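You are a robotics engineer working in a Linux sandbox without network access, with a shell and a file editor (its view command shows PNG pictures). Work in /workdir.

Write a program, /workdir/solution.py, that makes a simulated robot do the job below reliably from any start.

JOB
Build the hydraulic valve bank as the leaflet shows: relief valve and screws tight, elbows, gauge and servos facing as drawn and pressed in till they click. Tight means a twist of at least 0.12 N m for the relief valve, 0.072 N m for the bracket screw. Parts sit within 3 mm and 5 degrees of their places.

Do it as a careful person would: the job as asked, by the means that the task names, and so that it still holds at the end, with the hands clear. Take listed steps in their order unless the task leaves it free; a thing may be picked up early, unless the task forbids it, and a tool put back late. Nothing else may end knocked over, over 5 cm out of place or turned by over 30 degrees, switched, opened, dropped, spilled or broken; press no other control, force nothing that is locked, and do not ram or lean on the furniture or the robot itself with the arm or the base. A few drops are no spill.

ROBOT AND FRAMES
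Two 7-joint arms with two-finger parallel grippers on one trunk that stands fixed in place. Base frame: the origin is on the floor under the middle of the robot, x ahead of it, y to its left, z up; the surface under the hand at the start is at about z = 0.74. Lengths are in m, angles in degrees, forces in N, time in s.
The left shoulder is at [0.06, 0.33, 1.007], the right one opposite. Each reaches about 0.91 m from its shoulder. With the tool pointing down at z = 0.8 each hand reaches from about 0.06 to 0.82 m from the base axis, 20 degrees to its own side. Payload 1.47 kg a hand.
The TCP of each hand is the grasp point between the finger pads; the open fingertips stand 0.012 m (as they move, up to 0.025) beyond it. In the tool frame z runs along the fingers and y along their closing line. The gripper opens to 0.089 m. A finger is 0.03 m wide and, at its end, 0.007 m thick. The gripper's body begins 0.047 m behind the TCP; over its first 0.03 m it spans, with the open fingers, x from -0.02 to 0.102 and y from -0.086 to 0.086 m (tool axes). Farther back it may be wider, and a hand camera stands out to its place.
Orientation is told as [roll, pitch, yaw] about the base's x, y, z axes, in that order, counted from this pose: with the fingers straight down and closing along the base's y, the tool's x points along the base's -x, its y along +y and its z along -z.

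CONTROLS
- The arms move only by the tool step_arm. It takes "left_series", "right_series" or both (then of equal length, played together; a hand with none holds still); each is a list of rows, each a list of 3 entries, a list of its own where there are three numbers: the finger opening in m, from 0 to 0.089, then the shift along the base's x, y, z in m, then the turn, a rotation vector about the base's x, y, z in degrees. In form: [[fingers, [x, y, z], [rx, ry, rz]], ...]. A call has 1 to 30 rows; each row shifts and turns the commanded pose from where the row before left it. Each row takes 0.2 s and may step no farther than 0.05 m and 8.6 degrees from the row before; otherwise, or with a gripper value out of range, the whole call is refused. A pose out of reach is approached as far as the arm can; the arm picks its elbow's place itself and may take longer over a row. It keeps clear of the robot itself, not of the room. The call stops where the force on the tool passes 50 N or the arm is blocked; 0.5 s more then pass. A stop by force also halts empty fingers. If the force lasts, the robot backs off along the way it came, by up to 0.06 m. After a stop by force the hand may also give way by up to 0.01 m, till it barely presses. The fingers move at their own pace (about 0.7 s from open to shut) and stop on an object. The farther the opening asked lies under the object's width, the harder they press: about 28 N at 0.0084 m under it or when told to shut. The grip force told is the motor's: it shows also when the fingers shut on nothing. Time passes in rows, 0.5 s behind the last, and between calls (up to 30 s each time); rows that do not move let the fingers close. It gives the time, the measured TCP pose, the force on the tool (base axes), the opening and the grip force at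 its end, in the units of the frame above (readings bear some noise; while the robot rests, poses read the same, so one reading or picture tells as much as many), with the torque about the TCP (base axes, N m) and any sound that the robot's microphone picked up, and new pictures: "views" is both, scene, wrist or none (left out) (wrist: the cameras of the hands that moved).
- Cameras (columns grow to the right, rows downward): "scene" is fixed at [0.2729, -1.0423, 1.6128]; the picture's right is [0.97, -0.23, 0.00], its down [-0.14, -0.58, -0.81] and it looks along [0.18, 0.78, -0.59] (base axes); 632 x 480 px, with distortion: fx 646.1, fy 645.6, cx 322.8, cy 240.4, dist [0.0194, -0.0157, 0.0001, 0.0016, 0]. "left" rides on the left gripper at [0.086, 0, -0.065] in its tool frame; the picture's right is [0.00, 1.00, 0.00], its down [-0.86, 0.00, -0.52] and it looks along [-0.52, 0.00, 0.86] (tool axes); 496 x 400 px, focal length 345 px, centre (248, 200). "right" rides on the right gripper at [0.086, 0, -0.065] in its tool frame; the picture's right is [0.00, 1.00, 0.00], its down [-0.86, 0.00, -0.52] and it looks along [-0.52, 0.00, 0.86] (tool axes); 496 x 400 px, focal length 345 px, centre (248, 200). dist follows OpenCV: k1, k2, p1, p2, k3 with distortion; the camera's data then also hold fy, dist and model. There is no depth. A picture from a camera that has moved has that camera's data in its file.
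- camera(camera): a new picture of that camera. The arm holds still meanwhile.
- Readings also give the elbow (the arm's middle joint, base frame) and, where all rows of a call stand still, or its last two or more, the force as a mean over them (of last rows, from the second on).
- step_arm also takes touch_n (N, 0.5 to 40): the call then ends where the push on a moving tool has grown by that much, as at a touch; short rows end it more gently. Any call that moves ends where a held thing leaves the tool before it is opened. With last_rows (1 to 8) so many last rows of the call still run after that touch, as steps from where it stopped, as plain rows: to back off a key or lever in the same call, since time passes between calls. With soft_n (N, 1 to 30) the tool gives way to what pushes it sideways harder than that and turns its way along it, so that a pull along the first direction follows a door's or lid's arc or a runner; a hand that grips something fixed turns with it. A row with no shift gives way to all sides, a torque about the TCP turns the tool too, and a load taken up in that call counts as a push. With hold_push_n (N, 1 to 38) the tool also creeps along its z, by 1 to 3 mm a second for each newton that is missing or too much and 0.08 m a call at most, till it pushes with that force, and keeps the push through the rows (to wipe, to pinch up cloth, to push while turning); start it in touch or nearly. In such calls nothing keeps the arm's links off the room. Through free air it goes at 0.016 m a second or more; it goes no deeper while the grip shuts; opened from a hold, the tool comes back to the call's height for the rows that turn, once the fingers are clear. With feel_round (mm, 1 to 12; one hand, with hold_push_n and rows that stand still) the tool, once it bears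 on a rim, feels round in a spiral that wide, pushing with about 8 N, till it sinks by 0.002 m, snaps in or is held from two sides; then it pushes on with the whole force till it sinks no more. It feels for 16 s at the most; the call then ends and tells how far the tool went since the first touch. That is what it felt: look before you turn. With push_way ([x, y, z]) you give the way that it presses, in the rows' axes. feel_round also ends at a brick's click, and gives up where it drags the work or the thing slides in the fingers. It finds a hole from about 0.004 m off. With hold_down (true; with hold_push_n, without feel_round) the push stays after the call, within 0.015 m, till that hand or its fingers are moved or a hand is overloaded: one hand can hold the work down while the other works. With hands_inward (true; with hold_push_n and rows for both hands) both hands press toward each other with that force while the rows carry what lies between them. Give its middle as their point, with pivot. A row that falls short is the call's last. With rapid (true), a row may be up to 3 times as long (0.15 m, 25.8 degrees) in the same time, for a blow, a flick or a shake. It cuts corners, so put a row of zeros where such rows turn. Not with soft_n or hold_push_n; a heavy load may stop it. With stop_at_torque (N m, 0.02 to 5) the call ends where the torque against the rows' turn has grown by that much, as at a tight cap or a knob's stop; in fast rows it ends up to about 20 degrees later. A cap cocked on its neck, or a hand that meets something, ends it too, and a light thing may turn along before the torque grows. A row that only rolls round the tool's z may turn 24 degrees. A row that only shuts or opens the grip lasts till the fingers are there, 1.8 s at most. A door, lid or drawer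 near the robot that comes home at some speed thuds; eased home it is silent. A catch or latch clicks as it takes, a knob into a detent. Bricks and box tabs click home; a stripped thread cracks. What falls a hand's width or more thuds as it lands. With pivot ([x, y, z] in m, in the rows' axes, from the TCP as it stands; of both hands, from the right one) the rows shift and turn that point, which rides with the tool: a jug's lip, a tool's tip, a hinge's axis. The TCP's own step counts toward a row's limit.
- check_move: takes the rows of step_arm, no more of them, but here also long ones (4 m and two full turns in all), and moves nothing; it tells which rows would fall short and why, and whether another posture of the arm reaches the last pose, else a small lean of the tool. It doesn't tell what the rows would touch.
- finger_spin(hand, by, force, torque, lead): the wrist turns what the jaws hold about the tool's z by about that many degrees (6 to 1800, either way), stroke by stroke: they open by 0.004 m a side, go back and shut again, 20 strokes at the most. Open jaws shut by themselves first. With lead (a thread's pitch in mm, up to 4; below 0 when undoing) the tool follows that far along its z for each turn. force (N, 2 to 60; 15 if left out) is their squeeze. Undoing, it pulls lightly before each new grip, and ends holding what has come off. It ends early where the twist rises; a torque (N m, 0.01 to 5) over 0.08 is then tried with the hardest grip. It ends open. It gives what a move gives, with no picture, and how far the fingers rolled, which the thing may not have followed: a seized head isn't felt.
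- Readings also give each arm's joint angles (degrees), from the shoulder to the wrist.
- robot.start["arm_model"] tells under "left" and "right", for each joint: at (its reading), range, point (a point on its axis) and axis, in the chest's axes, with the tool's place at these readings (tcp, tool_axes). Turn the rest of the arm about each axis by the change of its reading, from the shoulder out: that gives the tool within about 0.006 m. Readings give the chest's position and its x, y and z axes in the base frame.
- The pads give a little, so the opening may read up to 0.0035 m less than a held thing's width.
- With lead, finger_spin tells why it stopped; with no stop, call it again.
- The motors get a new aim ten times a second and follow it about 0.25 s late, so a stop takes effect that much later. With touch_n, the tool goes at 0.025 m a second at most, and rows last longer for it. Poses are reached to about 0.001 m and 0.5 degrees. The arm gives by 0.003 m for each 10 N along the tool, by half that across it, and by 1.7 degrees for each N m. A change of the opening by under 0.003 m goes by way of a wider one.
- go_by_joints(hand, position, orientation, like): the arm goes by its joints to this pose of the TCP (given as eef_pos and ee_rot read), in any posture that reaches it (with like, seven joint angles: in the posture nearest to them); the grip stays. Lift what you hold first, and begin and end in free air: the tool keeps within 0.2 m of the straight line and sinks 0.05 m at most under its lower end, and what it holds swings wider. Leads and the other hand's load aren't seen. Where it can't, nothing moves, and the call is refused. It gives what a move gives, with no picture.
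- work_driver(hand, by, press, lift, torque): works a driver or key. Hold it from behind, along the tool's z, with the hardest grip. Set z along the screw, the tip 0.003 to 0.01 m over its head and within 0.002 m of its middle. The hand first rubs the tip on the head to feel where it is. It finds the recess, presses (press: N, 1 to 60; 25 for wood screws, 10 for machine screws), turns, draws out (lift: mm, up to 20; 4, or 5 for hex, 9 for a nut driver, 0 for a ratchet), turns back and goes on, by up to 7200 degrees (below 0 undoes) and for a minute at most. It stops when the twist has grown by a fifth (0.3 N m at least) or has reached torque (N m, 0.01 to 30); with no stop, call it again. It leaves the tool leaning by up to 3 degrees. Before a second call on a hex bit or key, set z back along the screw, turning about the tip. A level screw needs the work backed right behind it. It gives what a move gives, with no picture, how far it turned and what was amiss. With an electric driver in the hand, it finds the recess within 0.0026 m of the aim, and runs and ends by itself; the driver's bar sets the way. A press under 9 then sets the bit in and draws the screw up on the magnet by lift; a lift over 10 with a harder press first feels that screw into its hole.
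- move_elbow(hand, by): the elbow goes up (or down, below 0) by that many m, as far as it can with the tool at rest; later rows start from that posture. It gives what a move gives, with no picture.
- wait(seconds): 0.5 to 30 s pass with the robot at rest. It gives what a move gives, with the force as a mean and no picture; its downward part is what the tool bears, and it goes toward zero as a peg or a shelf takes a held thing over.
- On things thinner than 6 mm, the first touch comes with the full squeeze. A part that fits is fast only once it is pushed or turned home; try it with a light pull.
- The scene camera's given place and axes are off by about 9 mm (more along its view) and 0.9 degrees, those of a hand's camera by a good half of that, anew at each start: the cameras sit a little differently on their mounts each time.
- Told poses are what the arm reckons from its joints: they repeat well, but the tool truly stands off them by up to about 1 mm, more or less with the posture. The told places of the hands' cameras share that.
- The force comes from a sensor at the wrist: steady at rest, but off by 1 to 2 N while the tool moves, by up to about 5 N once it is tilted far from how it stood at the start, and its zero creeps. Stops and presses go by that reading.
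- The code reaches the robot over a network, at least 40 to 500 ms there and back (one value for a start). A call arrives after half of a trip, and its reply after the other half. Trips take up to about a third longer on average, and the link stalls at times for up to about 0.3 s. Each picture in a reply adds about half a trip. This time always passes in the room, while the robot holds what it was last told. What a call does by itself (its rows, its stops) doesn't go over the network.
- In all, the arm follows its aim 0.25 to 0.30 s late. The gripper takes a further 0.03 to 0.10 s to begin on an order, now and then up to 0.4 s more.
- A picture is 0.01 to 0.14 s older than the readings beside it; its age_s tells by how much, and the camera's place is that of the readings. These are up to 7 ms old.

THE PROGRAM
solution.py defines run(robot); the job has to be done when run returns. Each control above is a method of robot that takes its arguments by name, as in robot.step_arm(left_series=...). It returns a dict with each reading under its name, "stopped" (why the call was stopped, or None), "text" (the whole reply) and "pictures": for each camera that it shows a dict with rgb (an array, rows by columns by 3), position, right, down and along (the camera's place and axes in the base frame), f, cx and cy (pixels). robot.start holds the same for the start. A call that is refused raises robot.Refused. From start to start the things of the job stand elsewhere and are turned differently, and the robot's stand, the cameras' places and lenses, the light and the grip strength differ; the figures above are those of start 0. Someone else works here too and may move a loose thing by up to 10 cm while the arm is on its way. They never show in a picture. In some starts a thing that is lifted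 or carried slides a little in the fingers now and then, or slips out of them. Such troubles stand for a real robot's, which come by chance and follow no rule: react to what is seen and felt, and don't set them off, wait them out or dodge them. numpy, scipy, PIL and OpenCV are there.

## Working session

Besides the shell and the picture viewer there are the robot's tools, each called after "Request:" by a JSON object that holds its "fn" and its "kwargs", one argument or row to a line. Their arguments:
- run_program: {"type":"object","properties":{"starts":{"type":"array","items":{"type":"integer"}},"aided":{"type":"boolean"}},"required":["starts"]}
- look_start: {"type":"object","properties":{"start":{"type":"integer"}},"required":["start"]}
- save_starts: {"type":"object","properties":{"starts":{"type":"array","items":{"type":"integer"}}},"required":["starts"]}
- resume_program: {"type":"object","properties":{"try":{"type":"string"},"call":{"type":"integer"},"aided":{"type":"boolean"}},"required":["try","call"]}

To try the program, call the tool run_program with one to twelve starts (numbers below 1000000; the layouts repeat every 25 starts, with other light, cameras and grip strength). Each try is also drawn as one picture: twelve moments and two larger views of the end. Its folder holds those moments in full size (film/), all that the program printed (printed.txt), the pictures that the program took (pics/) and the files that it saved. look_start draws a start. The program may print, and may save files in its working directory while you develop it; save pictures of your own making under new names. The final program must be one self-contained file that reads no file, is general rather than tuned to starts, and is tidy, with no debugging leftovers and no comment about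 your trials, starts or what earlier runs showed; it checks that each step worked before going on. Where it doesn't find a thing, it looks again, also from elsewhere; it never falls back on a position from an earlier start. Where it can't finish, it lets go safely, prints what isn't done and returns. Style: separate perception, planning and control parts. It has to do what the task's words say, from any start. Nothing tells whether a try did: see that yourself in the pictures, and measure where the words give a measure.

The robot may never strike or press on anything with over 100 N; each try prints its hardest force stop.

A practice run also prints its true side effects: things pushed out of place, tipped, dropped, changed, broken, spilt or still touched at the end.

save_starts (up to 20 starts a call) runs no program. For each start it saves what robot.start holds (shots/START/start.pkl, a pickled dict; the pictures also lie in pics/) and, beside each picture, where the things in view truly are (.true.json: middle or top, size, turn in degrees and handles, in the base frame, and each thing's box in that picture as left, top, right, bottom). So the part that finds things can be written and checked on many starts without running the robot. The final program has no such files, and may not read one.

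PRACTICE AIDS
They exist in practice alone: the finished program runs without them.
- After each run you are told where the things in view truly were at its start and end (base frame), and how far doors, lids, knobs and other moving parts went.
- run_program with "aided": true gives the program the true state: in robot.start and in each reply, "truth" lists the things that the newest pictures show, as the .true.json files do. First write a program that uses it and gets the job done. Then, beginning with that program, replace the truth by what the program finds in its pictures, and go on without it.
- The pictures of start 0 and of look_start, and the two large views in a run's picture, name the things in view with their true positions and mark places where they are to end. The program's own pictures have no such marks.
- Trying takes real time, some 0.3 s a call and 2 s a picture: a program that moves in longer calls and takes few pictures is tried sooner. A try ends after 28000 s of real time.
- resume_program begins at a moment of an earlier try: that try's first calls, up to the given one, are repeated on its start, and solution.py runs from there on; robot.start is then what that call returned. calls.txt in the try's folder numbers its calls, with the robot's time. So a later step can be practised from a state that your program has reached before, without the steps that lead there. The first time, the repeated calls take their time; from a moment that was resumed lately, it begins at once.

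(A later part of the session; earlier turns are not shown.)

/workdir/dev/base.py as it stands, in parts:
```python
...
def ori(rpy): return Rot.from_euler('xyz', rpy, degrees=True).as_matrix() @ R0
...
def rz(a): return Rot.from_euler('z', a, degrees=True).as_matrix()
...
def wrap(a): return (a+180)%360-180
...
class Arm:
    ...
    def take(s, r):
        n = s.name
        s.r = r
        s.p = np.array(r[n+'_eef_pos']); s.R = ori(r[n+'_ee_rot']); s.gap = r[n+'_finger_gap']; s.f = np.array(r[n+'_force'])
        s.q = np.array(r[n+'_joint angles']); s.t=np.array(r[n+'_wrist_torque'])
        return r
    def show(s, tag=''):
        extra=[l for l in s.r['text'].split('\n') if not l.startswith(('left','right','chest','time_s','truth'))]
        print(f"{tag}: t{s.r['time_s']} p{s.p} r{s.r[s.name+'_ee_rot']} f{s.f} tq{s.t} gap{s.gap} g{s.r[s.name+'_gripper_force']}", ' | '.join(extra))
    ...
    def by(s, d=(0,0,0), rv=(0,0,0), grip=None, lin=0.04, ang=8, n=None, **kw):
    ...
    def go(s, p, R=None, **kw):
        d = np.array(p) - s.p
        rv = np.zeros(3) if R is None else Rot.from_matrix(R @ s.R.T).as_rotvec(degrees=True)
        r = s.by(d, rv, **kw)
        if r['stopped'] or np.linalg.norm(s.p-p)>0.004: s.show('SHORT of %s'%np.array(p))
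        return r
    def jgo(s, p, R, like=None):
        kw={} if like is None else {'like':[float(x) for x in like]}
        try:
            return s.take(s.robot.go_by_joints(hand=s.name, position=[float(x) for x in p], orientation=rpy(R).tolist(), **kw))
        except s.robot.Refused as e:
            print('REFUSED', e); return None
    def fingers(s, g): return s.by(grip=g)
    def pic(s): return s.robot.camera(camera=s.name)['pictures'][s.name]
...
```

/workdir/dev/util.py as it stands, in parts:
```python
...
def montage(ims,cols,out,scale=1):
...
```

View /workdir/runs/007_start7/film.png

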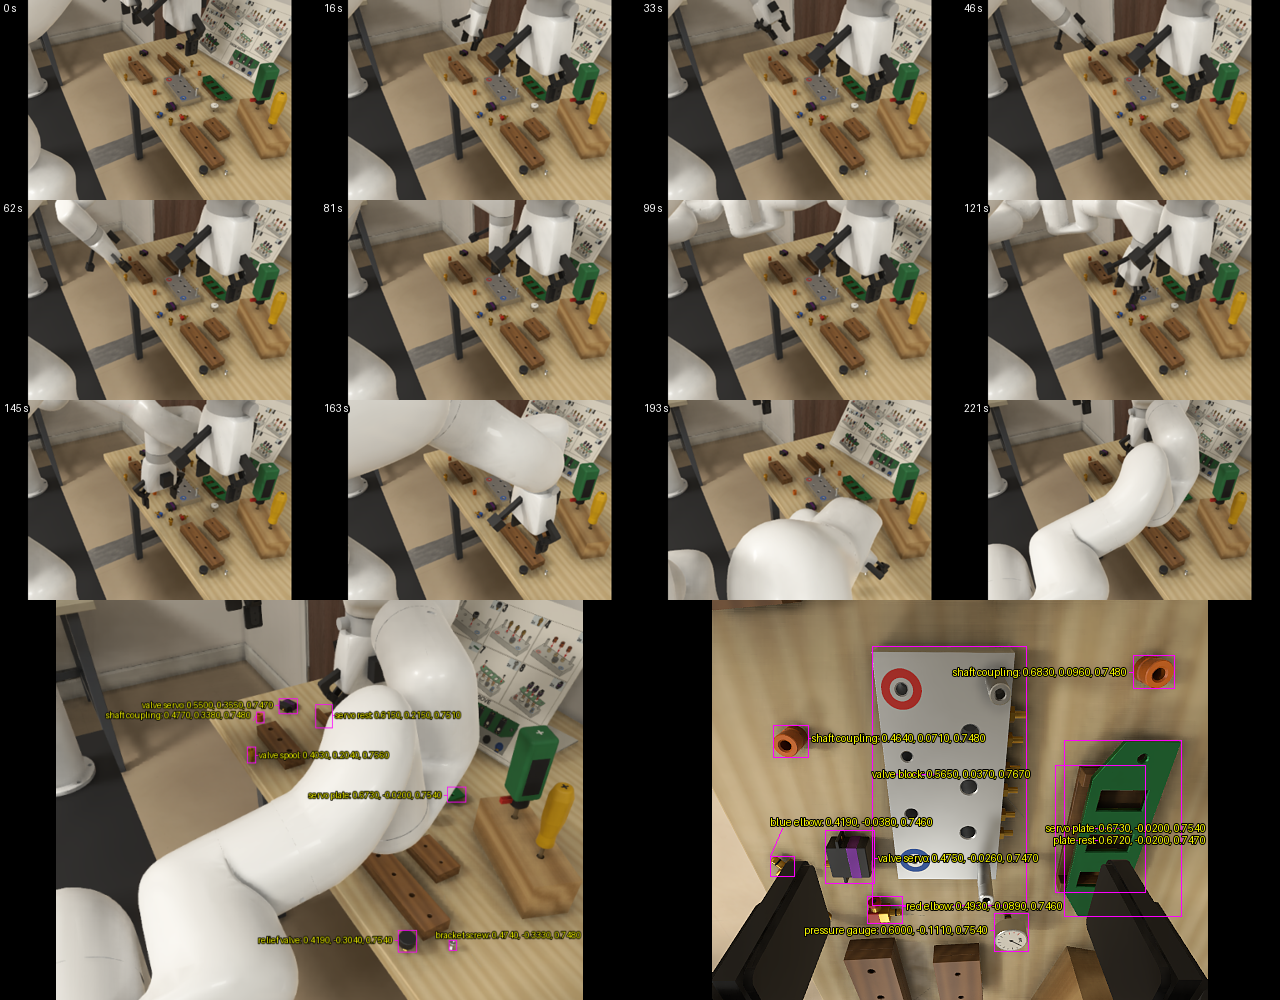

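```bash
cd /workdir && cat >> dev/base.py <<'E'
def tip(g): return -0.0299+np.sqrt(0.055**2-(g/2-0.009)**2)
class Blk:
    def __init__(s,c,yaw):
        s.yaw=yaw; s.R=rz(yaw); s.o=np.array([c[0],c[1],0.762])-s.R@[0,0.0285,0]
    def at(s,x,y,z=0): return s.o+s.R@np.array([x,y,z])/1000
def pick(a,xy,ztip,w,yaw,op=None,grip=0.0,up=0.86):
    op=op or w+0.016
    R=ori([0,0,yaw]); z=ztip+tip(w)
    a.go([xy[0],xy[1],up],R,grip=op)
    a.go([xy[0],xy[1],z+0.02],R); a.go([xy[0],xy[1],z],R,lin=0.01); a.show('down')
    a.fingers(grip); a.show('shut')
    a.by([0,0,up-z]); a.show('up')
def put(a,p,ztcp,yaw,clear,push=8,feel=4,up=0.86):
    R=ori([0,0,yaw])
    a.go([p[0],p[1],up],R); a.go([p[0],p[1],ztcp+clear+0.003],R); a.go([p[0],p[1],ztcp+clear+0.003],R); a.show('over')
    a.by([0,0,-clear-0.005],lin=0.002,touch_n=3); a.show('touch %.1f'%((a.p[2]-ztcp)*1000))
    if feel and a.p[2]-ztcp>0.002:
        a.by(n=2,hold_push_n=push,feel_round=feel); a.show('felt %.1f'%((a.p[2]-ztcp)*1000))
E
cat dev/base.py > solution.py; cat >> solution.py <<'E'
def run(robot):
    L, R = Arm(robot,'left'), Arm(robot,'right')
    B=Blk([0.565,0.037],-95)
    L.go([0.42,0.33,1.0])
    pick(R,[0.419,-0.304],0.756,0.023,0)
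    R.pic()
    put(R,B.at(21,0),0.762+0.008+tip(0.023),-5,0.008)
    R.pic()
    for k in range(4):
        R.take(robot.finger_spin(hand='right',by=900,force=15,torque=0.14,lead=1.0)); R.show('spin')
        R.pic()
        if 'twist' in R.r['text'] or R.r['stopped']: break
    R.grip=0.04
    R.by([0,0,0.08]); R.pic()
E
```

```text
(no output)
```

Request:
{"fn": "run_program", "kwargs": {
  "starts": [7]
}}

```text
start 7: the program ran to its end; ended at 113 s after 19 calls; force stops 0; side effects: none; picture: runs/008_start7/film.png
truly, at the start (base frame, m): valve block middle [0.565, 0.037, 0.767], turned -95.0 degrees; valve spool middle [0.403, 0.204, 0.756], turned 148.0 degrees; shaft coupling middle [0.477, 0.338, 0.748], turned -123.0 degrees; valve spool middle [0.689, 0.164, 0.756], turned 96.0 degrees; shaft coupling middle [0.464, 0.071, 0.748], turned 30.0 degrees; valve spool middle [0.436, -0.098, 0.756], turned 9.0 degrees; shaft coupling middle [0.683, 0.096, 0.748], turned -103.0 degrees; servo plate middle [0.673, -0.02, 0.754], turned -95.0 degrees; valve servo middle [0.55, 0.355, 0.747], turned -163.0 degrees; valve servo middle [0.475, -0.026, 0.747], turned 174.0 degrees; valve servo middle [0.734, 0.329, 0.747], turned 15.0 degrees; red elbow middle [0.493, -0.089, 0.746], turned -98.0 degrees; blue elbow middle [0.419, -0.038, 0.746], turned 22.0 degrees; pressure gauge middle [0.6, -0.111, 0.754], turned 98.0 degrees; relief valve middle [0.419, -0.304, 0.754], turned -90.0 degrees; bracket screw middle [0.754, 0.033, 0.748], turned 10.0 degrees
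truly, at the end (base frame, m): valve block middle [0.563, 0.034, 0.767], turned -99.0 degrees; valve spool middle [0.403, 0.204, 0.756], turned 148.0 degrees; shaft coupling middle [0.477, 0.338, 0.748], turned -123.0 degrees; valve spool middle [0.689, 0.164, 0.756], turned 96.0 degrees; shaft coupling middle [0.464, 0.071, 0.748], turned 30.0 degrees; valve spool middle [0.436, -0.098, 0.756], turned 9.0 degrees; shaft coupling middle [0.683, 0.096, 0.748], turned -103.0 degrees; servo plate middle [0.673, -0.02, 0.754], turned -95.0 degrees; valve servo middle [0.55, 0.355, 0.747], turned -163.0 degrees; valve servo middle [0.475, -0.026, 0.747], turned 174.0 degrees; valve servo middle [0.734, 0.329, 0.747], turned 15.0 degrees; red elbow middle [0.493, -0.089, 0.746], turned -98.0 degrees; blue elbow middle [0.419, -0.038, 0.746], turned 22.0 degrees; pressure gauge middle [0.6, -0.111, 0.754], turned 98.0 degrees; relief valve middle [0.532, 0.017, 0.767], turned -89.0 degrees; bracket screw middle [0.754, 0.033, 0.748], turned 10.0 degrees
down: t7.3 p[ 0.4195 -0.3028  0.7814] r[-0.3, -0.2, 0.0] f[0.3 0.  0.1] tq[0.01 0.05 0.  ] gap0.0392 g0.0 
shut: t8.6 p[ 0.4195 -0.303   0.7812] r[-0.2, -0.1, 0.0] f[ 0.2  0.  -0.1] tq[0.   0.02 0.01] gap0.0228 g27.7 
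up: t10.0 p[ 0.4185 -0.3037  0.8605] r[0.1, -0.1, 0.0] f[-0.2 -0.2  0.1] tq[ 0.02 -0.02  0.02] gap0.0228 g28.3 
over: t15.7 p[0.5346 0.0186 0.8063] r[-0.1, 0.1, -5.1] f[ 0.   0.1 -0.2] tq[-0.02  0.    0.01] gap0.0228 g27.7 
touch 3.3: t17.8 p[0.5342 0.0182 0.7983] r[-0.1, 0.2, -5.1] f[0.1 0.4 0.7] tq[-0.02  0.01  0.  ] gap0.0228 g28.2 stopped in row 6 (right hand): the force on the tool changed by as much as was asked; the commanded pose now lies on the row's line, as far along as the tool got
felt 2.2: t35.3 p[0.5351 0.0174 0.7972] r[0.1, -0.3, -5.2] f[ 2.2 -4.1  8.8] tq[ 0.02 -0.07 -0.01] gap0.0228 g28.1 the right tool went since the first touch: [0.001, -0.001, -0.0012]
spin: t86.0 p[0.5325 0.0185 0.7938] r[-0.8, -0.1, 174.3] f[0.  0.  0.3] tq[0.   0.01 0.  ] gap0.0344 g0.0 fingers rolled: 900.0 | strokes: 6
spin: t110.8 p[0.5324 0.0191 0.7931] r[-0.7, 0.7, -119.7] f[-0.3  0.2  0.3] tq[-0.03 -0.04  0.  ] gap0.0344 g0.0 fingers rolled: 167.0 | strokes: 4 | stopped: the twist at the wrist rose to the torque asked for
```

```bash
cd /workdir && cat runs/008_start7/calls.txt | cut -c1-250; ls runs/008_start7/pics; python -c "
import sys; sys.path.insert(0,'dev')
from util import *
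fs=sorted(glob.glob('runs/008_start7/pics/*right.png'))[1:]
montage([cv2.imread(f)[:,:,::-1] for f in fs],3,'tmp/a.png')"
```

```text
1 2.1 s step_arm
2 4.5 s step_arm
3 5.9 s step_arm
4 7.3 s step_arm
5 8.6 s step_arm
6 10.0 s step_arm
7 10.4 s camera
8 13.2 s step_arm
9 14.5 s step_arm
10 15.7 s step_arm
11 17.8 s step_arm
12 35.3 s step_arm
13 35.7 s camera
14 86.0 s finger_spin
15 86.4 s camera
16 110.8 s finger_spin
17 111.2 s camera
18 112.8 s step_arm
19 113.1 s camera
000_left.json
000_left.png
000_right.json
000_right.png
000_scene.json
000_scene.png
008_right.json
008_right.png
016_right.json
016_right.png
019_right.json
019_right.png
022_right.json
022_right.png
024_right.json
024_right.png
```

View /workdir/tmp/a.png

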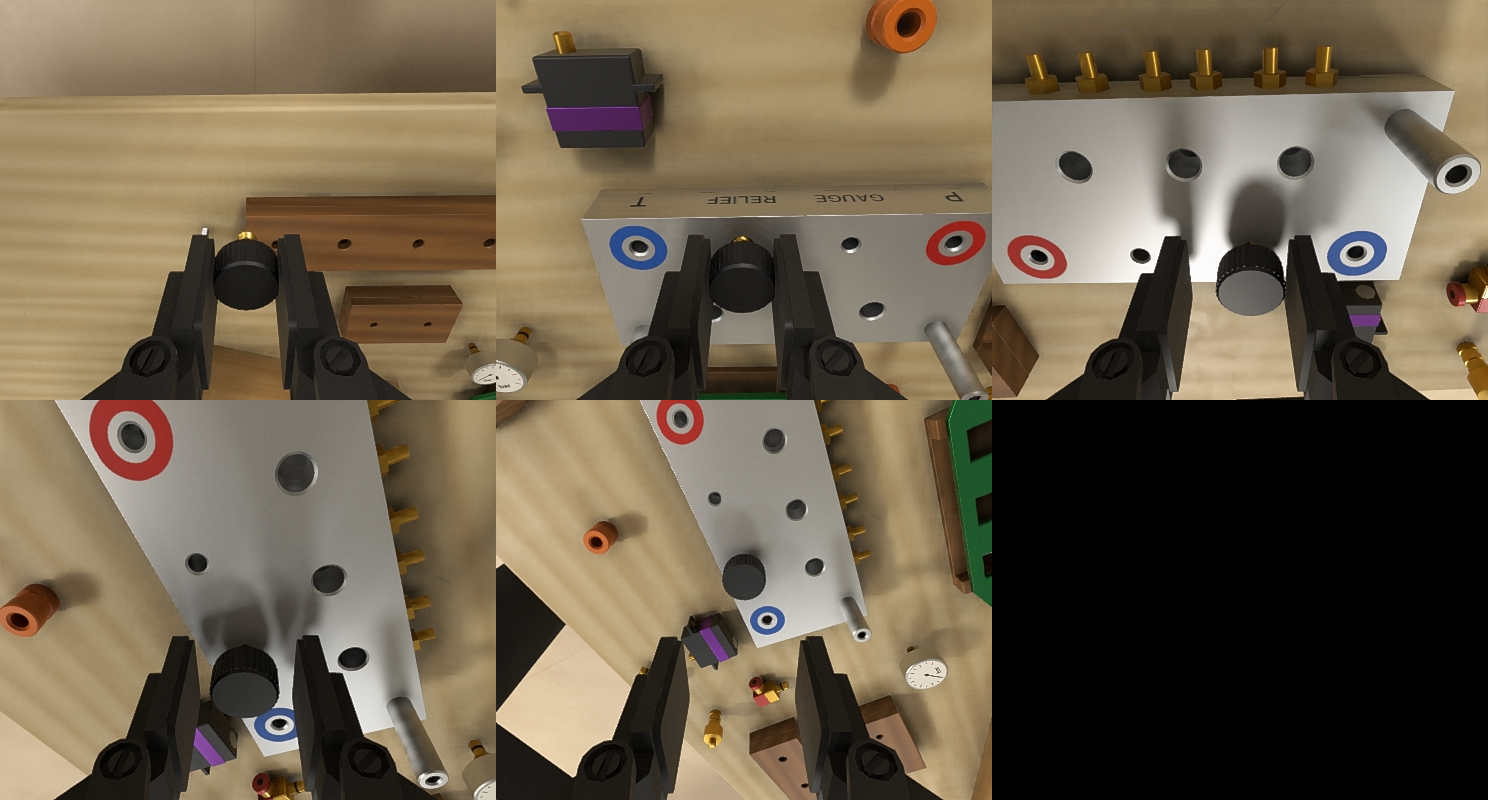

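```bash
cd /workdir && cat dev/base.py > solution.py; cat >> solution.py <<'E'
def run(robot):
    L, R = Arm(robot,'left'), Arm(robot,'right')
    R.fingers(0.0); R.show('shut')
    R.by(n=5,hold_push_n=25); R.show('push')
    for k in range(14):
        R.by(rv=[0,0,-6],n=1,hold_push_n=25); r=R.r
        print(k, r['right_ee_rot'][2], R.p[2], R.f, R.t[2], r['stopped'], [l for l in r['text'].split('\n') if 'sound' in l or 'heard' in l])
    R.pic()
E
```

```text
(no output)
```

Request:
{"fn": "resume_program", "kwargs": {
  "try": "008_start7",
  "call": 17
}}

```text
start 7: the program ran to its end; ended at 131 s after 17 calls; force stops 0; side effects: vb block is still touched; vb relief is still touched; picture: runs/009_start7/film.png
truly, at the start (base frame, m): valve block middle [0.565, 0.037, 0.767], turned -95.0 degrees; valve spool middle [0.403, 0.204, 0.756], turned 148.0 degrees; shaft coupling middle [0.477, 0.338, 0.748], turned -123.0 degrees; valve spool middle [0.689, 0.164, 0.756], turned 96.0 degrees; shaft coupling middle [0.464, 0.071, 0.748], turned 30.0 degrees; valve spool middle [0.436, -0.098, 0.756], turned 9.0 degrees; shaft coupling middle [0.683, 0.096, 0.748], turned -103.0 degrees; servo plate middle [0.673, -0.02, 0.754], turned -95.0 degrees; valve servo middle [0.55, 0.355, 0.747], turned -163.0 degrees; valve servo middle [0.475, -0.026, 0.747], turned 174.0 degrees; valve servo middle [0.734, 0.329, 0.747], turned 15.0 degrees; red elbow middle [0.493, -0.089, 0.746], turned -98.0 degrees; blue elbow middle [0.419, -0.038, 0.746], turned 22.0 degrees; pressure gauge middle [0.6, -0.111, 0.754], turned 98.0 degrees; relief valve middle [0.419, -0.304, 0.754], turned -90.0 degrees; bracket screw middle [0.754,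 0.033, 0.748], turned 10.0 degrees
truly, at the end (base frame, m): valve block middle [0.561, 0.038, 0.767], turned -100.0 degrees; valve spool middle [0.403, 0.204, 0.756], turned 148.0 degrees; shaft coupling middle [0.477, 0.338, 0.748], turned -123.0 degrees; valve spool middle [0.689, 0.164, 0.756], turned 96.0 degrees; shaft coupling middle [0.464, 0.071, 0.748], turned 30.0 degrees; valve spool middle [0.436, -0.098, 0.756], turned 9.0 degrees; shaft coupling middle [0.683, 0.096, 0.748], turned -103.0 degrees; servo plate middle [0.673, -0.02, 0.754], turned -95.0 degrees; valve servo middle [0.55, 0.355, 0.747], turned -163.0 degrees; valve servo middle [0.475, -0.026, 0.747], turned 174.0 degrees; valve servo middle [0.734, 0.329, 0.747], turned 15.0 degrees; red elbow middle [0.493, -0.089, 0.746], turned -98.0 degrees; blue elbow middle [0.419, -0.038, 0.746], turned 22.0 degrees; pressure gauge middle [0.6, -0.111, 0.754], turned 98.0 degrees; relief valve middle [0.529, 0.023, 0.767], turned -100.0 degrees; bracket screw middle [0.754, 0.033, 0.748], turned 10.0 degrees
shut: t112.6 p[0.5323 0.0192 0.7932] r[-0.7, 0.7, -119.7] f[-0.5  0.3  0.5] tq[-0.05 -0.01  0.01] gap0.0228 g28.0 
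push: t114.6 p[0.5343 0.021  0.791 ] r[-0.4, 1.1, -119.8] f[-7.1 -4.9 22.7] tq[-0.16  0.07 -0.03] gap0.0224 g27.7 
0 -125.4 0.789 [-5.5 -3.1 20.3] 0.18 None []
1 -131.3 0.7877 [-5.3 -3.4 20.7] 0.16 None []
2 -137.1 0.7878 [-3.4 -3.  23.1] 0.3 None []
3 -143.6 0.7878 [-3.  -1.6 23.7] 0.22 None []
4 -149.3 0.7879 [ 0.1 -0.5 22.1] 0.38 None []
5 -155.2 0.7879 [-0.1 -1.5 24. ] 0.37 None []
6 -161.2 0.7878 [ 1.  -2.4 25.2] 0.36 None []
7 -167.3 0.7878 [ 2.4 -2.  24.9] 0.36 None []
8 -173.4 0.7881 [ 4.3 -1.9 24.2] 0.31 None []
9 -179.2 0.7878 [ 6.  -2.8 23.6] 0.41 None []
10 174.8 0.7881 [ 5.9 -5.1 25.9] 0.45 None []
11 168.4 0.788 [ 1.5 -1.7 25.6] 0.16 None []
12 162.6 0.7878 [ 2.1 -4.2 25.6] 0.33 None []
13 156.4 0.7877 [ 2.7 -6.5 26. ] 0.37 None []
```

```bash
cd /workdir && cat >> dev/base.py <<'E'
def tru(robot,cam,*names):
    r=robot.camera(camera=cam)
    T=[t for t in r['truth'] if any(n in t['name'] for n in names) and (t['name']=='valve block' or t['centre'][2]>0.76 or len(names)==1)]
    print('   ', '; '.join(f"{t['name']} {t['centre']} y{t['yaw']} t{t['tilt']}" for t in T))
    return T
def probe(a,p,ztcp,clear,offs,R=None,dirn=(1,0),tn=3):
    out=[]
    for o in offs:
        q=np.array([p[0]+o*dirn[0]/1000,p[1]+o*dirn[1]/1000,ztcp+clear+0.003])
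        a.go([a.p[0],a.p[1],q[2]]); a.go(q,R)
        e=(a.p-p)[:2]*1000
        a.by([0,0,-clear-0.005],lin=0.002,touch_n=tn)
        out.append(f"({e[0]:.1f},{e[1]:.1f})->{(a.p[2]-ztcp)*1000:.1f}[{a.f[0]:.0f},{a.f[1]:.0f},{a.f[2]:.0f}]")
    print(' '.join(out))
E
cat dev/base.py > solution.py; cat >> solution.py <<'E'
def run(robot):
    L, R = Arm(robot,'left'), Arm(robot,'right')
    B=Blk([0.565,0.037],-95)
    R.go([0.40,-0.33,1.0])
    # spool: body 16..26.5 above its foot
    pick(L,[0.403,0.204],0.74+0.018,0.015,0)
    zt=0.762+0.002+tip(0.015); P=B.at(-36,38)
    L.go([P[0],P[1],0.86],ori([0,0,-5]))
    probe(L,P,zt,0.016,[-4,-3,-2,-1,0,1,2,3,4])
    probe(L,P,zt,0.016,[-4,-3,-2,-1,1,2,3,4,0],dirn=(0,1))
    L.show('in'); L.fingers(0.03); L.by([0,0,0.07]); tru(robot,'left','block','spool')
    pick(L,[0.477,0.338],0.74+0.005,0.015,0)
    zt=0.7725+0.005+tip(0.015)
    L.go([P[0],P[1],0.86],ori([0,0,-5]))
    probe(L,P,zt,0.006,[-3,-2,-1,0,1,2,3])
    probe(L,P,zt,0.006,[-3,-2,-1,1,2,3,0],dirn=(0,1))
    L.by(n=8,hold_push_n=10); L.show('pushed %.1f'%((L.p[2]-zt)*1000))
    L.fingers(0.03); L.by([0,0,0.07]); tru(robot,'left','block','spool','coupling')
E
```

```text
(no output)
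```

Request:
{"fn": "run_program", "kwargs": {
  "starts": [7],
  "aided": true
}}

```text
start 7: the program ran to its end; ended at 165 s after 116 calls; force stops 0; side effects: none; picture: runs/010_start7/film.png
truly, at the start (base frame, m): valve block middle [0.565, 0.037, 0.767], turned -95.0 degrees; valve spool middle [0.403, 0.204, 0.756], turned 148.0 degrees; shaft coupling middle [0.477, 0.338, 0.748], turned -123.0 degrees; valve spool middle [0.689, 0.164, 0.756], turned 96.0 degrees; shaft coupling middle [0.464, 0.071, 0.748], turned 30.0 degrees; valve spool middle [0.436, -0.098, 0.756], turned 9.0 degrees; shaft coupling middle [0.683, 0.096, 0.748], turned -103.0 degrees; servo plate middle [0.673, -0.02, 0.754], turned -95.0 degrees; valve servo middle [0.55, 0.355, 0.747], turned -163.0 degrees; valve servo middle [0.475, -0.026, 0.747], turned 174.0 degrees; valve servo middle [0.734, 0.329, 0.747], turned 15.0 degrees; red elbow middle [0.493, -0.089, 0.746], turned -98.0 degrees; blue elbow middle [0.419, -0.038, 0.746], turned 22.0 degrees; pressure gauge middle [0.6, -0.111, 0.754], turned 98.0 degrees; relief valve middle [0.419, -0.304, 0.754], turned -90.0 degrees; bracket screw middle [0.754, 0.033, 0.748], turned 10.0 degrees
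truly, at the end (base frame, m): valve block middle [0.559, 0.042, 0.767], turned -92.0 degrees; valve spool middle [0.563, 0.069, 0.769], turned 112.0 degrees; shaft coupling middle [0.583, 0.07, 0.77], turned -140.0 degrees; valve spool middle [0.689, 0.164, 0.756], turned 96.0 degrees; shaft coupling middle [0.464, 0.071, 0.748], turned 30.0 degrees; valve spool middle [0.436, -0.098, 0.756], turned 9.0 degrees; shaft coupling middle [0.683, 0.096, 0.748], turned -103.0 degrees; servo plate middle [0.673, -0.02, 0.754], turned -95.0 degrees; valve servo middle [0.55, 0.355, 0.747], turned -163.0 degrees; valve servo middle [0.475, -0.026, 0.747], turned 174.0 degrees; red elbow middle [0.493, -0.089, 0.746], turned -98.0 degrees; blue elbow middle [0.419, -0.038, 0.746], turned 22.0 degrees; pressure gauge middle [0.6, -0.111, 0.754], turned 98.0 degrees; relief valve middle [0.419, -0.304, 0.754], turned -90.0 degrees; bracket screw middle [0.754, 0.033, 0.748], turned 10.0 degrees; bracket screw middle [0.474, -0.333, 0.748], turned -27.0 degrees
down: t6.5 p[0.4023 0.2039 0.7831] r[-0.2, 0.0, -0.1] f[ 0.3 -0.1  0.7] tq[0.01 0.03 0.01] gap0.0308 g0.0 
shut: t7.8 p[0.4024 0.2042 0.7832] r[-0.1, -0.1, 0.0] f[0.3 0.1 0.7] tq[0.01 0.04 0.  ] gap0.0148 g27.6 
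up: t9.5 p[0.4023 0.2035 0.8609] r[-0.2, -0.1, 0.0] f[ 0.1  0.1 -0.2] tq[-0.02  0.01  0.  ] gap0.0148 g28.6 
(-4.3,0.4)->16.5[0,0,0] (-2.8,0.2)->14.8[0,-0,-0] (-2.5,0.1)->-0.6[0,0,3] (-1.0,-0.1)->15.8[0,-0,0] (-0.0,-0.2)->16.5[1,-0,1] (1.6,-0.6)->16.3[1,0,1] (1.7,0.3)->16.4[0,0,0] (3.1,-0.6)->16.5[0,0,1] (3.3,0.1)->16.5[0,-0,1]
(-0.1,-4.0)->16.4[0,0,0] (0.7,-2.9)->16.4[1,-0,0] (-0.4,-2.0)->16.4[0,0,0] (-0.0,-0.8)->16.5[0,0,1] (-0.0,1.2)->16.2[0,0,1] (-0.9,1.5)->16.4[0,0,0] (0.1,2.6)->16.3[0,0,0] (0.4,5.0)->16.5[1,0,1] (0.7,0.2)->16.4[0,0,1]
in: t83.7 p[0.578  0.0719 0.8055] r[0.2, -0.1, -4.9] f[0.1 0.5 0.6] tq[-0.04 -0.01  0.  ] gap0.0148 g28.2 stopped in row 4 (left hand): the force on the tool changed by as much as was asked; the commanded pose now lies on the row's line, as far along as the tool got
    valve block [0.564, 0.039, 0.767] y-94.0 t0; valve spool [0.56, 0.073, 0.769] y109.0 t79
down: t92.4 p[0.4771 0.3383 0.7699] r[0.1, -0.3, 0.3] f[ 0.4 -0.1  0.4] tq[ 0.03  0.05 -0.01] gap0.0308 g0.0 
shut: t93.9 p[0.477  0.3384 0.7697] r[0.1, -0.3, 0.2] f[0.3 0.  0.4] tq[0.   0.02 0.  ] gap0.0148 g28.1 
up: t95.4 p[0.4772 0.3391 0.8601] r[0.0, -0.3, 0.2] f[0.5 0.5 0.1] tq[-0.08  0.06 -0.01] gap0.0148 g28.0 
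(-3.1,0.4)->-0.4[0,-0,2] (-2.1,0.1)->-0.8[0,-0,1] (-0.5,-0.0)->-0.9[0,0,1] (-0.4,-0.5)->-0.8[1,0,1] (2.1,0.4)->-1.5[1,0,1] (2.2,-1.2)->-1.6[0,0,1] (3.4,-0.2)->-1.8[0,0,0]
(0.4,-2.8)->-1.4[0,0,0] (0.3,-2.7)->-1.4[0,0,1] (1.0,-1.1)->-1.1[1,0,1] (-0.0,1.3)->-1.0[0,0,1] (-0.1,1.2)->-1.1[0,0,2] (0.2,2.5)->-1.2[1,0,0] (0.1,-0.1)->-1.1[0,0,0]
pushed -9.6: t161.6 p[0.5804 0.0707 0.793 ] r[-0.1, -0.6, -5.0] f[1.9 0.3 7.5] tq[ 0.01  0.09 -0.01] gap0.0144 g28.0 
    valve block [0.559, 0.042, 0.767] y-92.0 t0; valve spool [0.563, 0.069, 0.769] y112.0 t76; shaft coupling [0.583, 0.07, 0.77] y-140.0 t0
```

```bash
cd /workdir && cat >> dev/base.py <<'E'
def blk(robot,cam,*names):
    T=tru(robot,cam,'block',*names); t=[t for t in T if t['name']=='valve block'][0]
    return Blk(t['centre'],t['yaw'])
def brief(a,tag,zt,P):
    extra=[l[:90] for l in a.r['text'].split('\n') if not l.startswith(('left','right','chest','time_s','truth','stopped in row'))]
    e=(a.p-[P[0],P[1],zt])*1000
    print(f"{tag} t{a.r['time_s']} e({e[0]:.1f},{e[1]:.1f},{e[2]:.1f}) f{np.round(a.f,1)} tz{a.t[2]} g{a.gap}",'|'.join(extra))
def pick(a,xy,ztip,w,yaw,op=None,grip=0.0,up=0.87):
    op=op or w+0.016
    R=ori([0,0,yaw]); z=ztip+tip(w)
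    a.go([xy[0],xy[1],up],R,grip=op)
    a.go([xy[0],xy[1],z+0.02],R); a.go([xy[0],xy[1],z],R,lin=0.01)
    a.fingers(grip)
    a.by([0,0,up-z])
    if abs(a.gap-w)>0.002: a.show('BAD PICK')
def put(a,P,zt,yaw,clear,push=8,feel=4,up=0.87,enter=0.003):
    R=ori([0,0,yaw])
    a.go([P[0],P[1],up],R); a.go([P[0],P[1],zt+clear+0.003],R)
    a.by([0,0,-clear-0.005],lin=0.002,touch_n=3); brief(a,'touch',zt,P)
    if a.p[2]-zt>clear-enter:
        a.by(n=2,hold_push_n=push,feel_round=feel); brief(a,'felt',zt,P)
def leave(a,g,up=0.87):
    a.fingers(g); a.by([0,0,up-a.p[2]])
E
cat dev/base.py > solution.py; cat >> solution.py <<'E'
def run(robot):
    L, R = Arm(robot,'left'), Arm(robot,'right')
    B=Blk([0.565,0.037],-95)
    R.go([0.40,-0.33,1.0])
    for xy,cxy,bx in (([0.403,0.204],[0.477,0.338],-36),([0.689,0.164],[0.464,0.071],0)):
        pick(L,xy,0.74+0.018,0.015,85)
        P=B.at(bx,38); put(L,P,0.762+0.002+tip(0.015),B.yaw+180,0.016); P=L.p
        leave(L,0.021); B=blk(robot,'left','spool')
        pick(L,cxy,0.74+0.005,0.015,85)
        zt=0.7725+0.005+tip(0.015)
        put(L,P,zt,B.yaw+180,0.006)
        L.by(n=8,hold_push_n=10); brief(L,'push',zt,P)
        leave(L,0.021); B=blk(robot,'left','spool','coupling')
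    L.go([0.42,0.33,1.0])
    pick(R,[0.6,-0.111],0.74+0.016,0.028,-90)
    P=B.at(-21,0); zt=0.762+0.007+tip(0.028)
    put(R,P,zt,-90+wrap(B.yaw-98),0.009)
    for f in (5,10,15,20,25):
        R.by(n=8,hold_push_n=f); brief(R,'push%d'%f,zt,P)
        if 'click' in R.r['text']: break
    leave(R,0.034); B=blk(robot,'right','gauge')
E
```

```text
(no output)
```

Request:
{"fn": "run_program", "kwargs": {
  "starts": [7],
  "aided": true
}}

```text
start 7: the program ran to its end; ended at 161 s after 66 calls; force stops 0; side effects: none; picture: runs/011_start7/film.png
truly, at the start (base frame, m): valve block middle [0.565, 0.037, 0.767], turned -95.0 degrees; valve spool middle [0.403, 0.204, 0.756], turned 148.0 degrees; shaft coupling middle [0.477, 0.338, 0.748], turned -123.0 degrees; valve spool middle [0.689, 0.164, 0.756], turned 96.0 degrees; shaft coupling middle [0.464, 0.071, 0.748], turned 30.0 degrees; valve spool middle [0.436, -0.098, 0.756], turned 9.0 degrees; shaft coupling middle [0.683, 0.096, 0.748], turned -103.0 degrees; servo plate middle [0.673, -0.02, 0.754], turned -95.0 degrees; valve servo middle [0.55, 0.355, 0.747], turned -163.0 degrees; valve servo middle [0.475, -0.026, 0.747], turned 174.0 degrees; valve servo middle [0.734, 0.329, 0.747], turned 15.0 degrees; red elbow middle [0.493, -0.089, 0.746], turned -98.0 degrees; blue elbow middle [0.419, -0.038, 0.746], turned 22.0 degrees; pressure gauge middle [0.6, -0.111, 0.754], turned 98.0 degrees; relief valve middle [0.419, -0.304, 0.754], turned -90.0 degrees; bracket screw middle [0.754, 0.033, 0.748], turned 10.0 degrees
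truly, at the end (base frame, m): valve block middle [0.567, 0.036, 0.767], turned -96.0 degrees; valve spool middle [0.58, 0.071, 0.761], turned 143.0 degrees; shaft coupling middle [0.58, 0.071, 0.78], turned -124.0 degrees; valve spool middle [0.576, 0.035, 0.761], turned 97.0 degrees; shaft coupling middle [0.421, 0.126, 0.748], turned 25.0 degrees; shaft coupling middle [0.683, 0.096, 0.748], turned -103.0 degrees; servo plate middle [0.673, -0.02, 0.754], turned -95.0 degrees; valve servo middle [0.55, 0.355, 0.747], turned -163.0 degrees; valve servo middle [0.475, -0.026, 0.747], turned 174.0 degrees; blue elbow middle [0.419, -0.038, 0.746], turned 22.0 degrees; pressure gauge middle [0.543, 0.054, 0.776], turned -103.0 degrees; relief valve middle [0.419, -0.304, 0.754], turned -90.0 degrees; bracket screw middle [0.474, -0.333, 0.748], turned -27.0 degrees; plate rest middle [0.672, -0.02, 0.747], turned -95.0 degrees; spool block middle [0.47, 0.215, 0.752], turned -90.0 degrees; servo rest middle [0.615, 0.215, 0.751], turned -90.0 degrees
touch t18.0 e(-0.4,-0.3,-0.7) f[-0.4 -1.2  0.7] tz0.0 g0.0148 
    valve block [0.565, 0.037, 0.767] y-95.0 t0; valve spool [0.577, 0.072, 0.761] y147.0 t0
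touch t37.0 e(-0.4,-0.1,-1.0) f[-0.1  0.3  2.8] tz0.0 g0.0148 
push t39.5 e(-0.1,-0.2,-1.1) f[-2.6  2.4 10. ] tz0.01 g0.0148 
    valve block [0.565, 0.037, 0.767] y-95.0 t0; valve spool [0.577, 0.072, 0.761] y147.0 t0; shaft coupling [0.577, 0.072, 0.78] y-123.0 t0
touch t58.2 e(-0.4,0.0,15.9) f[ 0.  -0.5  0.4] tz0.0 g0.0148 
felt t76.7 e(1.2,-2.7,-1.8) f[2.1 1.3 5.4] tz0.03 g0.0148 the left tool went since the first touch: [0.0018, -0.0021, -0.0021]
    valve block [0.567, 0.036, 0.767] y-96.0 t0; valve spool [0.58, 0.071, 0.761] y143.0 t0; valve spool [0.576, 0.035, 0.761] y97.0 t0
BAD PICK: t88.7 p[0.4636 0.0702 0.8705] r[-0.2, 0.0, 84.9] f[ 0.1 -0.2  0.3] tq[ 0.01  0.02 -0.02] gap0.0 g22.2 
touch t95.3 e(-0.5,1.7,-0.4) f[1.4 0.5 2.4] tz0.0 g0.0 
push t97.8 e(0.0,1.7,-0.7) f[-0.8  2.2  9.1] tz-0.01 g0.0 
    valve block [0.567, 0.036, 0.767] y-96.0 t0; valve spool [0.58, 0.071, 0.761] y143.0 t0; shaft coupling [0.58, 0.07, 0.78] y-124.0 t0; valve spool [0.576, 0.035, 0.761] y97.0 t0
SHORT of [0.5409 0.0599 0.87  ]: t120.2 p[0.5413 0.0547 0.8697] r[0.0, 0.0, 69.4] f[0.1 0.2 0.2] tq[-0.05  0.01  0.  ] gap0.0276 g28.0 
SHORT of [0.5409 0.0599 0.8059]: t122.0 p[0.5414 0.0533 0.8584] r[0.0, 0.0, 70.0] f[0.  0.2 0.1] tq[-0.04  0.01  0.  ] gap0.0276 g28.2 
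touch t124.4 e(0.5,-6.0,50.9) f[-0.1  0.2  0.4] tz0.0 g0.0276 
felt t144.2 e(1.2,-5.2,9.2) f[-0.6 -0.4  7.5] tz0.0 g0.0276 the right tool went since the first touch: [0.0003, 0.0007, 0.0]
push5 t146.8 e(1.2,-5.1,9.2) f[0.  0.6 4.5] tz0.0 g0.0276 
push10 t149.3 e(1.3,-5.0,9.2) f[-1.  -0.8  9. ] tz0.0 g0.0276 
push15 t151.9 e(1.7,-4.6,9.2) f[-2.1 -2.4 14.8] tz-0.01 g0.0276 
push20 t154.4 e(1.8,-3.9,9.0) f[-2.3 -2.4 19.9] tz-0.01 g0.0276 
push25 t156.9 e(2.6,-3.2,8.7) f[-0.5  0.3 23.1] tz0.0 g0.0276 
    valve block [0.567, 0.036, 0.767] y-96.0 t0; pressure gauge [0.543, 0.054, 0.776] y-103.0 t0
```

```bash
cd /workdir && sed -n 44,60p runs/011_start7/calls.txt; cat dev/base.py > solution.py; cat >> solution.py <<'E'
def run(robot):
    L, R = Arm(robot,'left'), Arm(robot,'right')
    B=Blk([0.567,0.036],-96)
    pick(R,[0.6,-0.111],0.74+0.016,0.028,0)
    P=B.at(-21,0); zt=0.762+0.007+tip(0.028)
    t0=R.r['time_s']; R.jgo([P[0],P[1],0.87],ori([0,0,-150])); R.show('jgo from %s'%t0); print(R.q)
    put(R,P,zt,-150,0.009)
    for f in (5,10,15,20,25):
        R.by(n=8,hold_push_n=f); brief(R,'push%d'%f,zt,P)
        if 'click' in R.r['text']: break
    R.by([0,0,0.001]); brief(R,'ease',zt,P)
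    for k in range(4):
        R.by(rv=[0,0,-11],n=2); brief(R,'turn %s'%R.r['right_ee_rot'][2],zt,P); tru(robot,'right','block','gauge')
    for f in (5,10,15,20,25):
        R.by(n=8,hold_push_n=f); brief(R,'push%d'%f,zt,P)
        if 'click' in R.r['text']: break
    leave(R,0.034); B=blk(robot,'right','gauge')
E
```

```text
44 95.3 s step_arm
45 97.8 s step_arm
46 99.9 s step_arm
47 101.3 s step_arm
48 101.7 s camera
49 105.3 s step_arm
50 108.5 s step_arm
51 109.8 s step_arm
52 111.3 s step_arm
53 112.8 s step_arm
54 114.3 s step_arm
55 120.2 s step_arm
56 122.0 s step_arm
57 124.4 s step_arm
58 144.2 s step_arm
59 146.8 s step_arm
60 149.3 s step_arm
```

Request:
{"fn": "resume_program", "kwargs": {
  "try": "011_start7",
  "call": 49,
  "aided": true
}}

```text
start 7: the program ran to its end; ended at 164 s after 32 calls; force stops 0; side effects: none; picture: runs/012_start7/film.png
truly, at the start (base frame, m): valve block middle [0.565, 0.037, 0.767], turned -95.0 degrees; valve spool middle [0.403, 0.204, 0.756], turned 148.0 degrees; shaft coupling middle [0.477, 0.338, 0.748], turned -123.0 degrees; valve spool middle [0.689, 0.164, 0.756], turned 96.0 degrees; shaft coupling middle [0.464, 0.071, 0.748], turned 30.0 degrees; valve spool middle [0.436, -0.098, 0.756], turned 9.0 degrees; shaft coupling middle [0.683, 0.096, 0.748], turned -103.0 degrees; servo plate middle [0.673, -0.02, 0.754], turned -95.0 degrees; valve servo middle [0.55, 0.355, 0.747], turned -163.0 degrees; valve servo middle [0.475, -0.026, 0.747], turned 174.0 degrees; valve servo middle [0.734, 0.329, 0.747], turned 15.0 degrees; red elbow middle [0.493, -0.089, 0.746], turned -98.0 degrees; blue elbow middle [0.419, -0.038, 0.746], turned 22.0 degrees; pressure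 gauge middle [0.6, -0.111, 0.754], turned 98.0 degrees; relief valve middle [0.419, -0.304, 0.754], turned -90.0 degrees; bracket screw middle [0.754, 0.033, 0.748], turned 10.0 degrees
truly, at the end (base frame, m): valve block middle [0.568, 0.036, 0.767], turned -96.0 degrees; valve spool middle [0.581, 0.071, 0.761], turned 142.0 degrees; shaft coupling middle [0.581, 0.07, 0.78], turned -124.0 degrees; valve spool middle [0.577, 0.035, 0.761], turned 97.0 degrees; shaft coupling middle [0.421, 0.126, 0.748], turned 25.0 degrees; valve spool middle [0.436, -0.098, 0.756], turned 9.0 degrees; shaft coupling middle [0.683, 0.096, 0.748], turned -103.0 degrees; servo plate middle [0.673, -0.02, 0.754], turned -95.0 degrees; valve servo middle [0.55, 0.355, 0.747], turned -163.0 degrees; valve servo middle [0.475, -0.026, 0.747], turned 174.0 degrees; valve servo middle [0.734, 0.329, 0.747], turned 15.0 degrees; red elbow middle [0.493, -0.089, 0.746], turned -98.0 degrees; blue elbow middle [0.419, -0.038, 0.746], turned 22.0 degrees; pressure gauge middle [0.542, 0.06, 0.766], turned -76.0 degrees; relief valve middle [0.419, -0.304, 0.754], turned -90.0 degrees; bracket screw middle [0.754, 0.033, 0.748], turned 10.0 degrees
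jgo from 113.9: t118.0 p[0.5407 0.0599 0.87  ] r[-0.1, -0.1, -149.9] f[0.  0.  0.1] tq[-0.01  0.01  0.  ] gap0.0276 g27.8 
[ 62.3  38.1 -31.2  85.1  21.3  62.8  -3.4]
touch t122.4 e(0.0,-0.1,7.4) f[-0.2  0.2  0.7] tz0.0 g0.0276 
felt t125.7 e(-1.6,0.3,-1.9) f[-0.2  1.8  0.7] tz0.01 g0.0276 the right tool went since the first touch: [-0.0017, 0.0001, -0.0092]|heard: snap
push5 t128.1 e(-1.6,0.3,-1.9) f[-3.1 -0.4  5.9] tz0.01 g0.0276 
push10 t130.6 e(-1.5,0.3,-2.0) f[-4.5 -1.8  9.2] tz0.01 g0.0276 
push15 t133.1 e(-1.1,0.3,-2.0) f[-6.9 -3.5 14.3] tz-0.02 g0.0276 
push20 t135.6 e(0.8,1.5,-2.3) f[-5.8 -3.1 18.3] tz0.01 g0.0276 
push25 t138.1 e(1.4,1.5,-3.7) f[-9.2 -5.6 25.2] tz-0.03 g0.0276 
ease t139.2 e(1.4,1.5,-3.7) f[-6.  -3.  20.9] tz-0.01 g0.0276 
turn -161.2 t140.6 e(1.8,1.9,-4.7) f[-4.9 -2.9 20.9] tz0.07 g0.0276 
    valve block [0.569, 0.037, 0.767] y-97.0 t0; pressure gauge [0.543, 0.061, 0.766] y-59.0 t0
turn -171.9 t142.5 e(2.3,1.7,-5.7) f[-3.3 -2.1 18.3] tz0.05 g0.028 
    valve block [0.569, 0.037, 0.767] y-97.0 t0; pressure gauge [0.543, 0.061, 0.766] y-64.0 t0
turn 177.2 t144.3 e(3.0,1.6,-6.5) f[ 0.3  0.3 16.6] tz0.1 g0.0276 
    valve block [0.569, 0.037, 0.767] y-97.0 t0; pressure gauge [0.543, 0.061, 0.766] y-70.0 t0
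turn 166.2 t146.2 e(3.4,1.3,-6.5) f[-1.4 -1.3 17.3] tz0.12 g0.0276 
    valve block [0.569, 0.037, 0.767] y-97.0 t0; pressure gauge [0.543, 0.061, 0.766] y-76.0 t0
push5 t149.3 e(1.8,0.5,-6.6) f[3.4 2.2 4.3] tz0.05 g0.0276 
push10 t151.8 e(1.9,0.5,-6.6) f[1.3 0.2 9.4] tz0.05 g0.0276 
push15 t154.4 e(1.9,0.5,-6.6) f[-1.1 -1.5 14.6] tz0.05 g0.0276 
push20 t156.9 e(1.9,0.5,-6.7) f[-3.4 -3.2 19.6] tz0.03 g0.0276 
push25 t159.4 e(1.9,0.5,-6.7) f[-6.  -5.1 24.8] tz0.04 g0.0276 
    valve block [0.568, 0.036, 0.767] y-96.0 t0; pressure gauge [0.542, 0.06, 0.766] y-76.0 t0
```

```bash
cd /workdir && cat dev/base.py > solution.py; cat >> solution.py <<'E'
def run(robot):
    L, R = Arm(robot,'left'), Arm(robot,'right')
    B=Blk([0.567,0.036],-96)
    pick(R,[0.673,-0.02],0.7540,0.048,-95,op=0.062); R.show('plate'); tru(robot,'right','plate')
    P=B.at(0,45.7); zt=0.794+tip(0.048)
    put(R,P,zt,B.yaw,0.004,enter=0.002)
    R.pic()
    R.by(n=6,hold_push_n=8); brief(R,'push',zt,P)
    leave(R,0.056); B=blk(robot,'right','plate')
    R.go([0.5,0.1,0.88],ori([0,0,-30])); R.pic()
    R.go([0.474,-0.333,0.88],ori([0,0,0]))
    pick(R,[0.474,-0.333],0.7527,0.009,0,op=0.02); R.show('screw'); R.pic()
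    P=B.at(67,50); zt=0.798+0.0007+tip(0.009)
    put(R,P,zt,0,0.012); R.pic()
    for k in range(3):
        R.take(robot.finger_spin(hand='right',by=900,force=30,torque=0.09,lead=0.8)); brief(R,'spin',zt,P)
        tru(robot,'right','block','screw','plate')
        if 'twist' in R.r['text'] or R.r['stopped']: break
E
```

```text
(no output)
```

Request:
{"fn": "resume_program", "kwargs": {
  "try": "011_start7",
  "call": 49,
  "aided": true
}}

```text
start 7: the program ran to its end; ended at 170 s after 30 calls; force stops 0; side effects: vb plate is still touched; picture: runs/013_start7/film.png
truly, at the start (base frame, m): valve block middle [0.565, 0.037, 0.767], turned -95.0 degrees; valve spool middle [0.403, 0.204, 0.756], turned 148.0 degrees; shaft coupling middle [0.477, 0.338, 0.748], turned -123.0 degrees; valve spool middle [0.689, 0.164, 0.756], turned 96.0 degrees; shaft coupling middle [0.464, 0.071, 0.748], turned 30.0 degrees; valve spool middle [0.436, -0.098, 0.756], turned 9.0 degrees; shaft coupling middle [0.683, 0.096, 0.748], turned -103.0 degrees; servo plate middle [0.673, -0.02, 0.754], turned -95.0 degrees; valve servo middle [0.55, 0.355, 0.747], turned -163.0 degrees; valve servo middle [0.475, -0.026, 0.747], turned 174.0 degrees; valve servo middle [0.734, 0.329, 0.747], turned 15.0 degrees; red elbow middle [0.493, -0.089, 0.746], turned -98.0 degrees; blue elbow middle [0.419, -0.038, 0.746], turned 22.0 degrees; pressure gauge middle [0.6, -0.111, 0.754], turned 98.0 degrees; relief valve middle [0.419, -0.304, 0.754], turned -90.0 degrees; bracket screw middle [0.754, 0.033, 0.748], turned 10.0 degrees
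truly, at the end (base frame, m): valve block middle [0.569, 0.035, 0.767], turned -96.0 degrees; valve spool middle [0.582, 0.07, 0.761], turned 142.0 degrees; shaft coupling middle [0.582, 0.07, 0.78], turned -125.0 degrees; valve spool middle [0.578, 0.034, 0.761], turned 95.0 degrees; shaft coupling middle [0.421, 0.126, 0.748], turned 25.0 degrees; valve spool middle [0.436, -0.098, 0.756], turned 9.0 degrees; shaft coupling middle [0.683, 0.096, 0.748], turned -103.0 degrees; servo plate middle [0.586, 0.032, 0.794], turned -96.0 degrees; valve servo middle [0.475, -0.026, 0.747], turned 174.0 degrees; red elbow middle [0.493, -0.089, 0.746], turned -98.0 degrees; blue elbow middle [0.419, -0.038, 0.746], turned 22.0 degrees; pressure gauge middle [0.6, -0.111, 0.754], turned 98.0 degrees; relief valve middle [0.419, -0.304, 0.754], turned -90.0 degrees; bracket screw middle [0.754, 0.033, 0.748], turned 10.0 degrees; bracket screw middle [0.475, -0.338, 0.743], turned -2.0 degrees; plate rest middle [0.672, -0.02, 0.747], turned -95.0 degrees
plate: t114.8 p[ 0.6727 -0.0202  0.8708] r[0.0, 0.1, -95.0] f[0.2 0.2 0.1] tq[-0.03  0.04  0.  ] gap0.048 g28.2 
    servo plate [0.674, -0.021, 0.847] y-95.0 t0
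touch t120.3 e(-0.0,0.8,4.5) f[-0.5 -0.1  0.7] tz0.04 g0.048 
felt t137.8 e(1.0,-1.2,-0.4) f[1.8 2.4 5.7] tz0.18 g0.048 the right tool went since the first touch: [0.0007, -0.0021, -0.0049]
push t140.4 e(1.0,-1.5,-0.4) f[-1.5  0.6  7.6] tz-0.07 g0.048 
    valve block [0.569, 0.035, 0.767] y-96.0 t0; servo plate [0.586, 0.032, 0.794] y-96.0 t0
BAD PICK: t158.8 p[ 0.474  -0.3332  0.779 ] r[-0.3, -0.3, -0.2] f[1.  0.4 1.6] tq[-0.05  0.15  0.  ] gap0.0 g22.2 stopped in row 1 (right hand): the held thing left the tool; the commanded pose is now the measured one
screw: t158.8 p[ 0.474  -0.3332  0.779 ] r[-0.3, -0.3, -0.2] f[1.  0.4 1.6] tq[-0.05  0.15  0.  ] gap0.0 g22.2 stopped in row 1 (right hand): the held thing left the tool; the commanded pose is now the measured one
touch t165.9 e(-0.2,0.8,-1.3) f[0.  0.2 1.2] tz0.01 g0.0 
spin t168.8 e(-0.2,0.8,-1.3) f[0.3 0.  1.3] tz0.0 g0.0 fingers rolled: 0.0|strokes: 0|stopped: the jaws are shut, and hold nothing
    valve block [0.569, 0.035, 0.767] y-96.0 t0; servo plate [0.586, 0.032, 0.794] y-96.0 t0
```

```bash
cd /workdir && tail -32 runs/013_start7/calls.txt | tr '\n' ';'; python -c "
import sys; sys.path.insert(0,'dev')
from util import *
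fs=sorted(glob.glob('runs/013_start7/pics/*right.png'))[-6:]
montage([cv2.imread(f)[:,:,::-1] for f in fs],3,'tmp/a.png')"
```

```text
48 101.7 s camera;49 105.3 s step_arm;50 108.5 s step_arm;51 110.0 s step_arm;52 111.3 s step_arm;53 113.1 s step_arm;54 114.8 s step_arm;55 115.2 s camera;56 117.1 s step_arm;57 118.6 s step_arm;58 120.3 s step_arm;59 137.8 s step_arm;60 138.1 s camera;61 140.4 s step_arm;62 142.1 s step_arm;63 144.1 s step_arm;64 144.4 s camera;65 147.3 s step_arm;66 147.6 s camera;67 152.1 s step_arm;68 153.2 s step_arm;69 154.8 s step_arm;70 156.0 s step_arm;71 157.8 s step_arm;72 158.8 s step_arm;73 159.2 s camera;74 162.0 s step_arm;75 163.2 s step_arm;76 165.9 s step_arm;77 166.3 s camera;78 168.8 s finger_spin;79 169.2 s camera;
```

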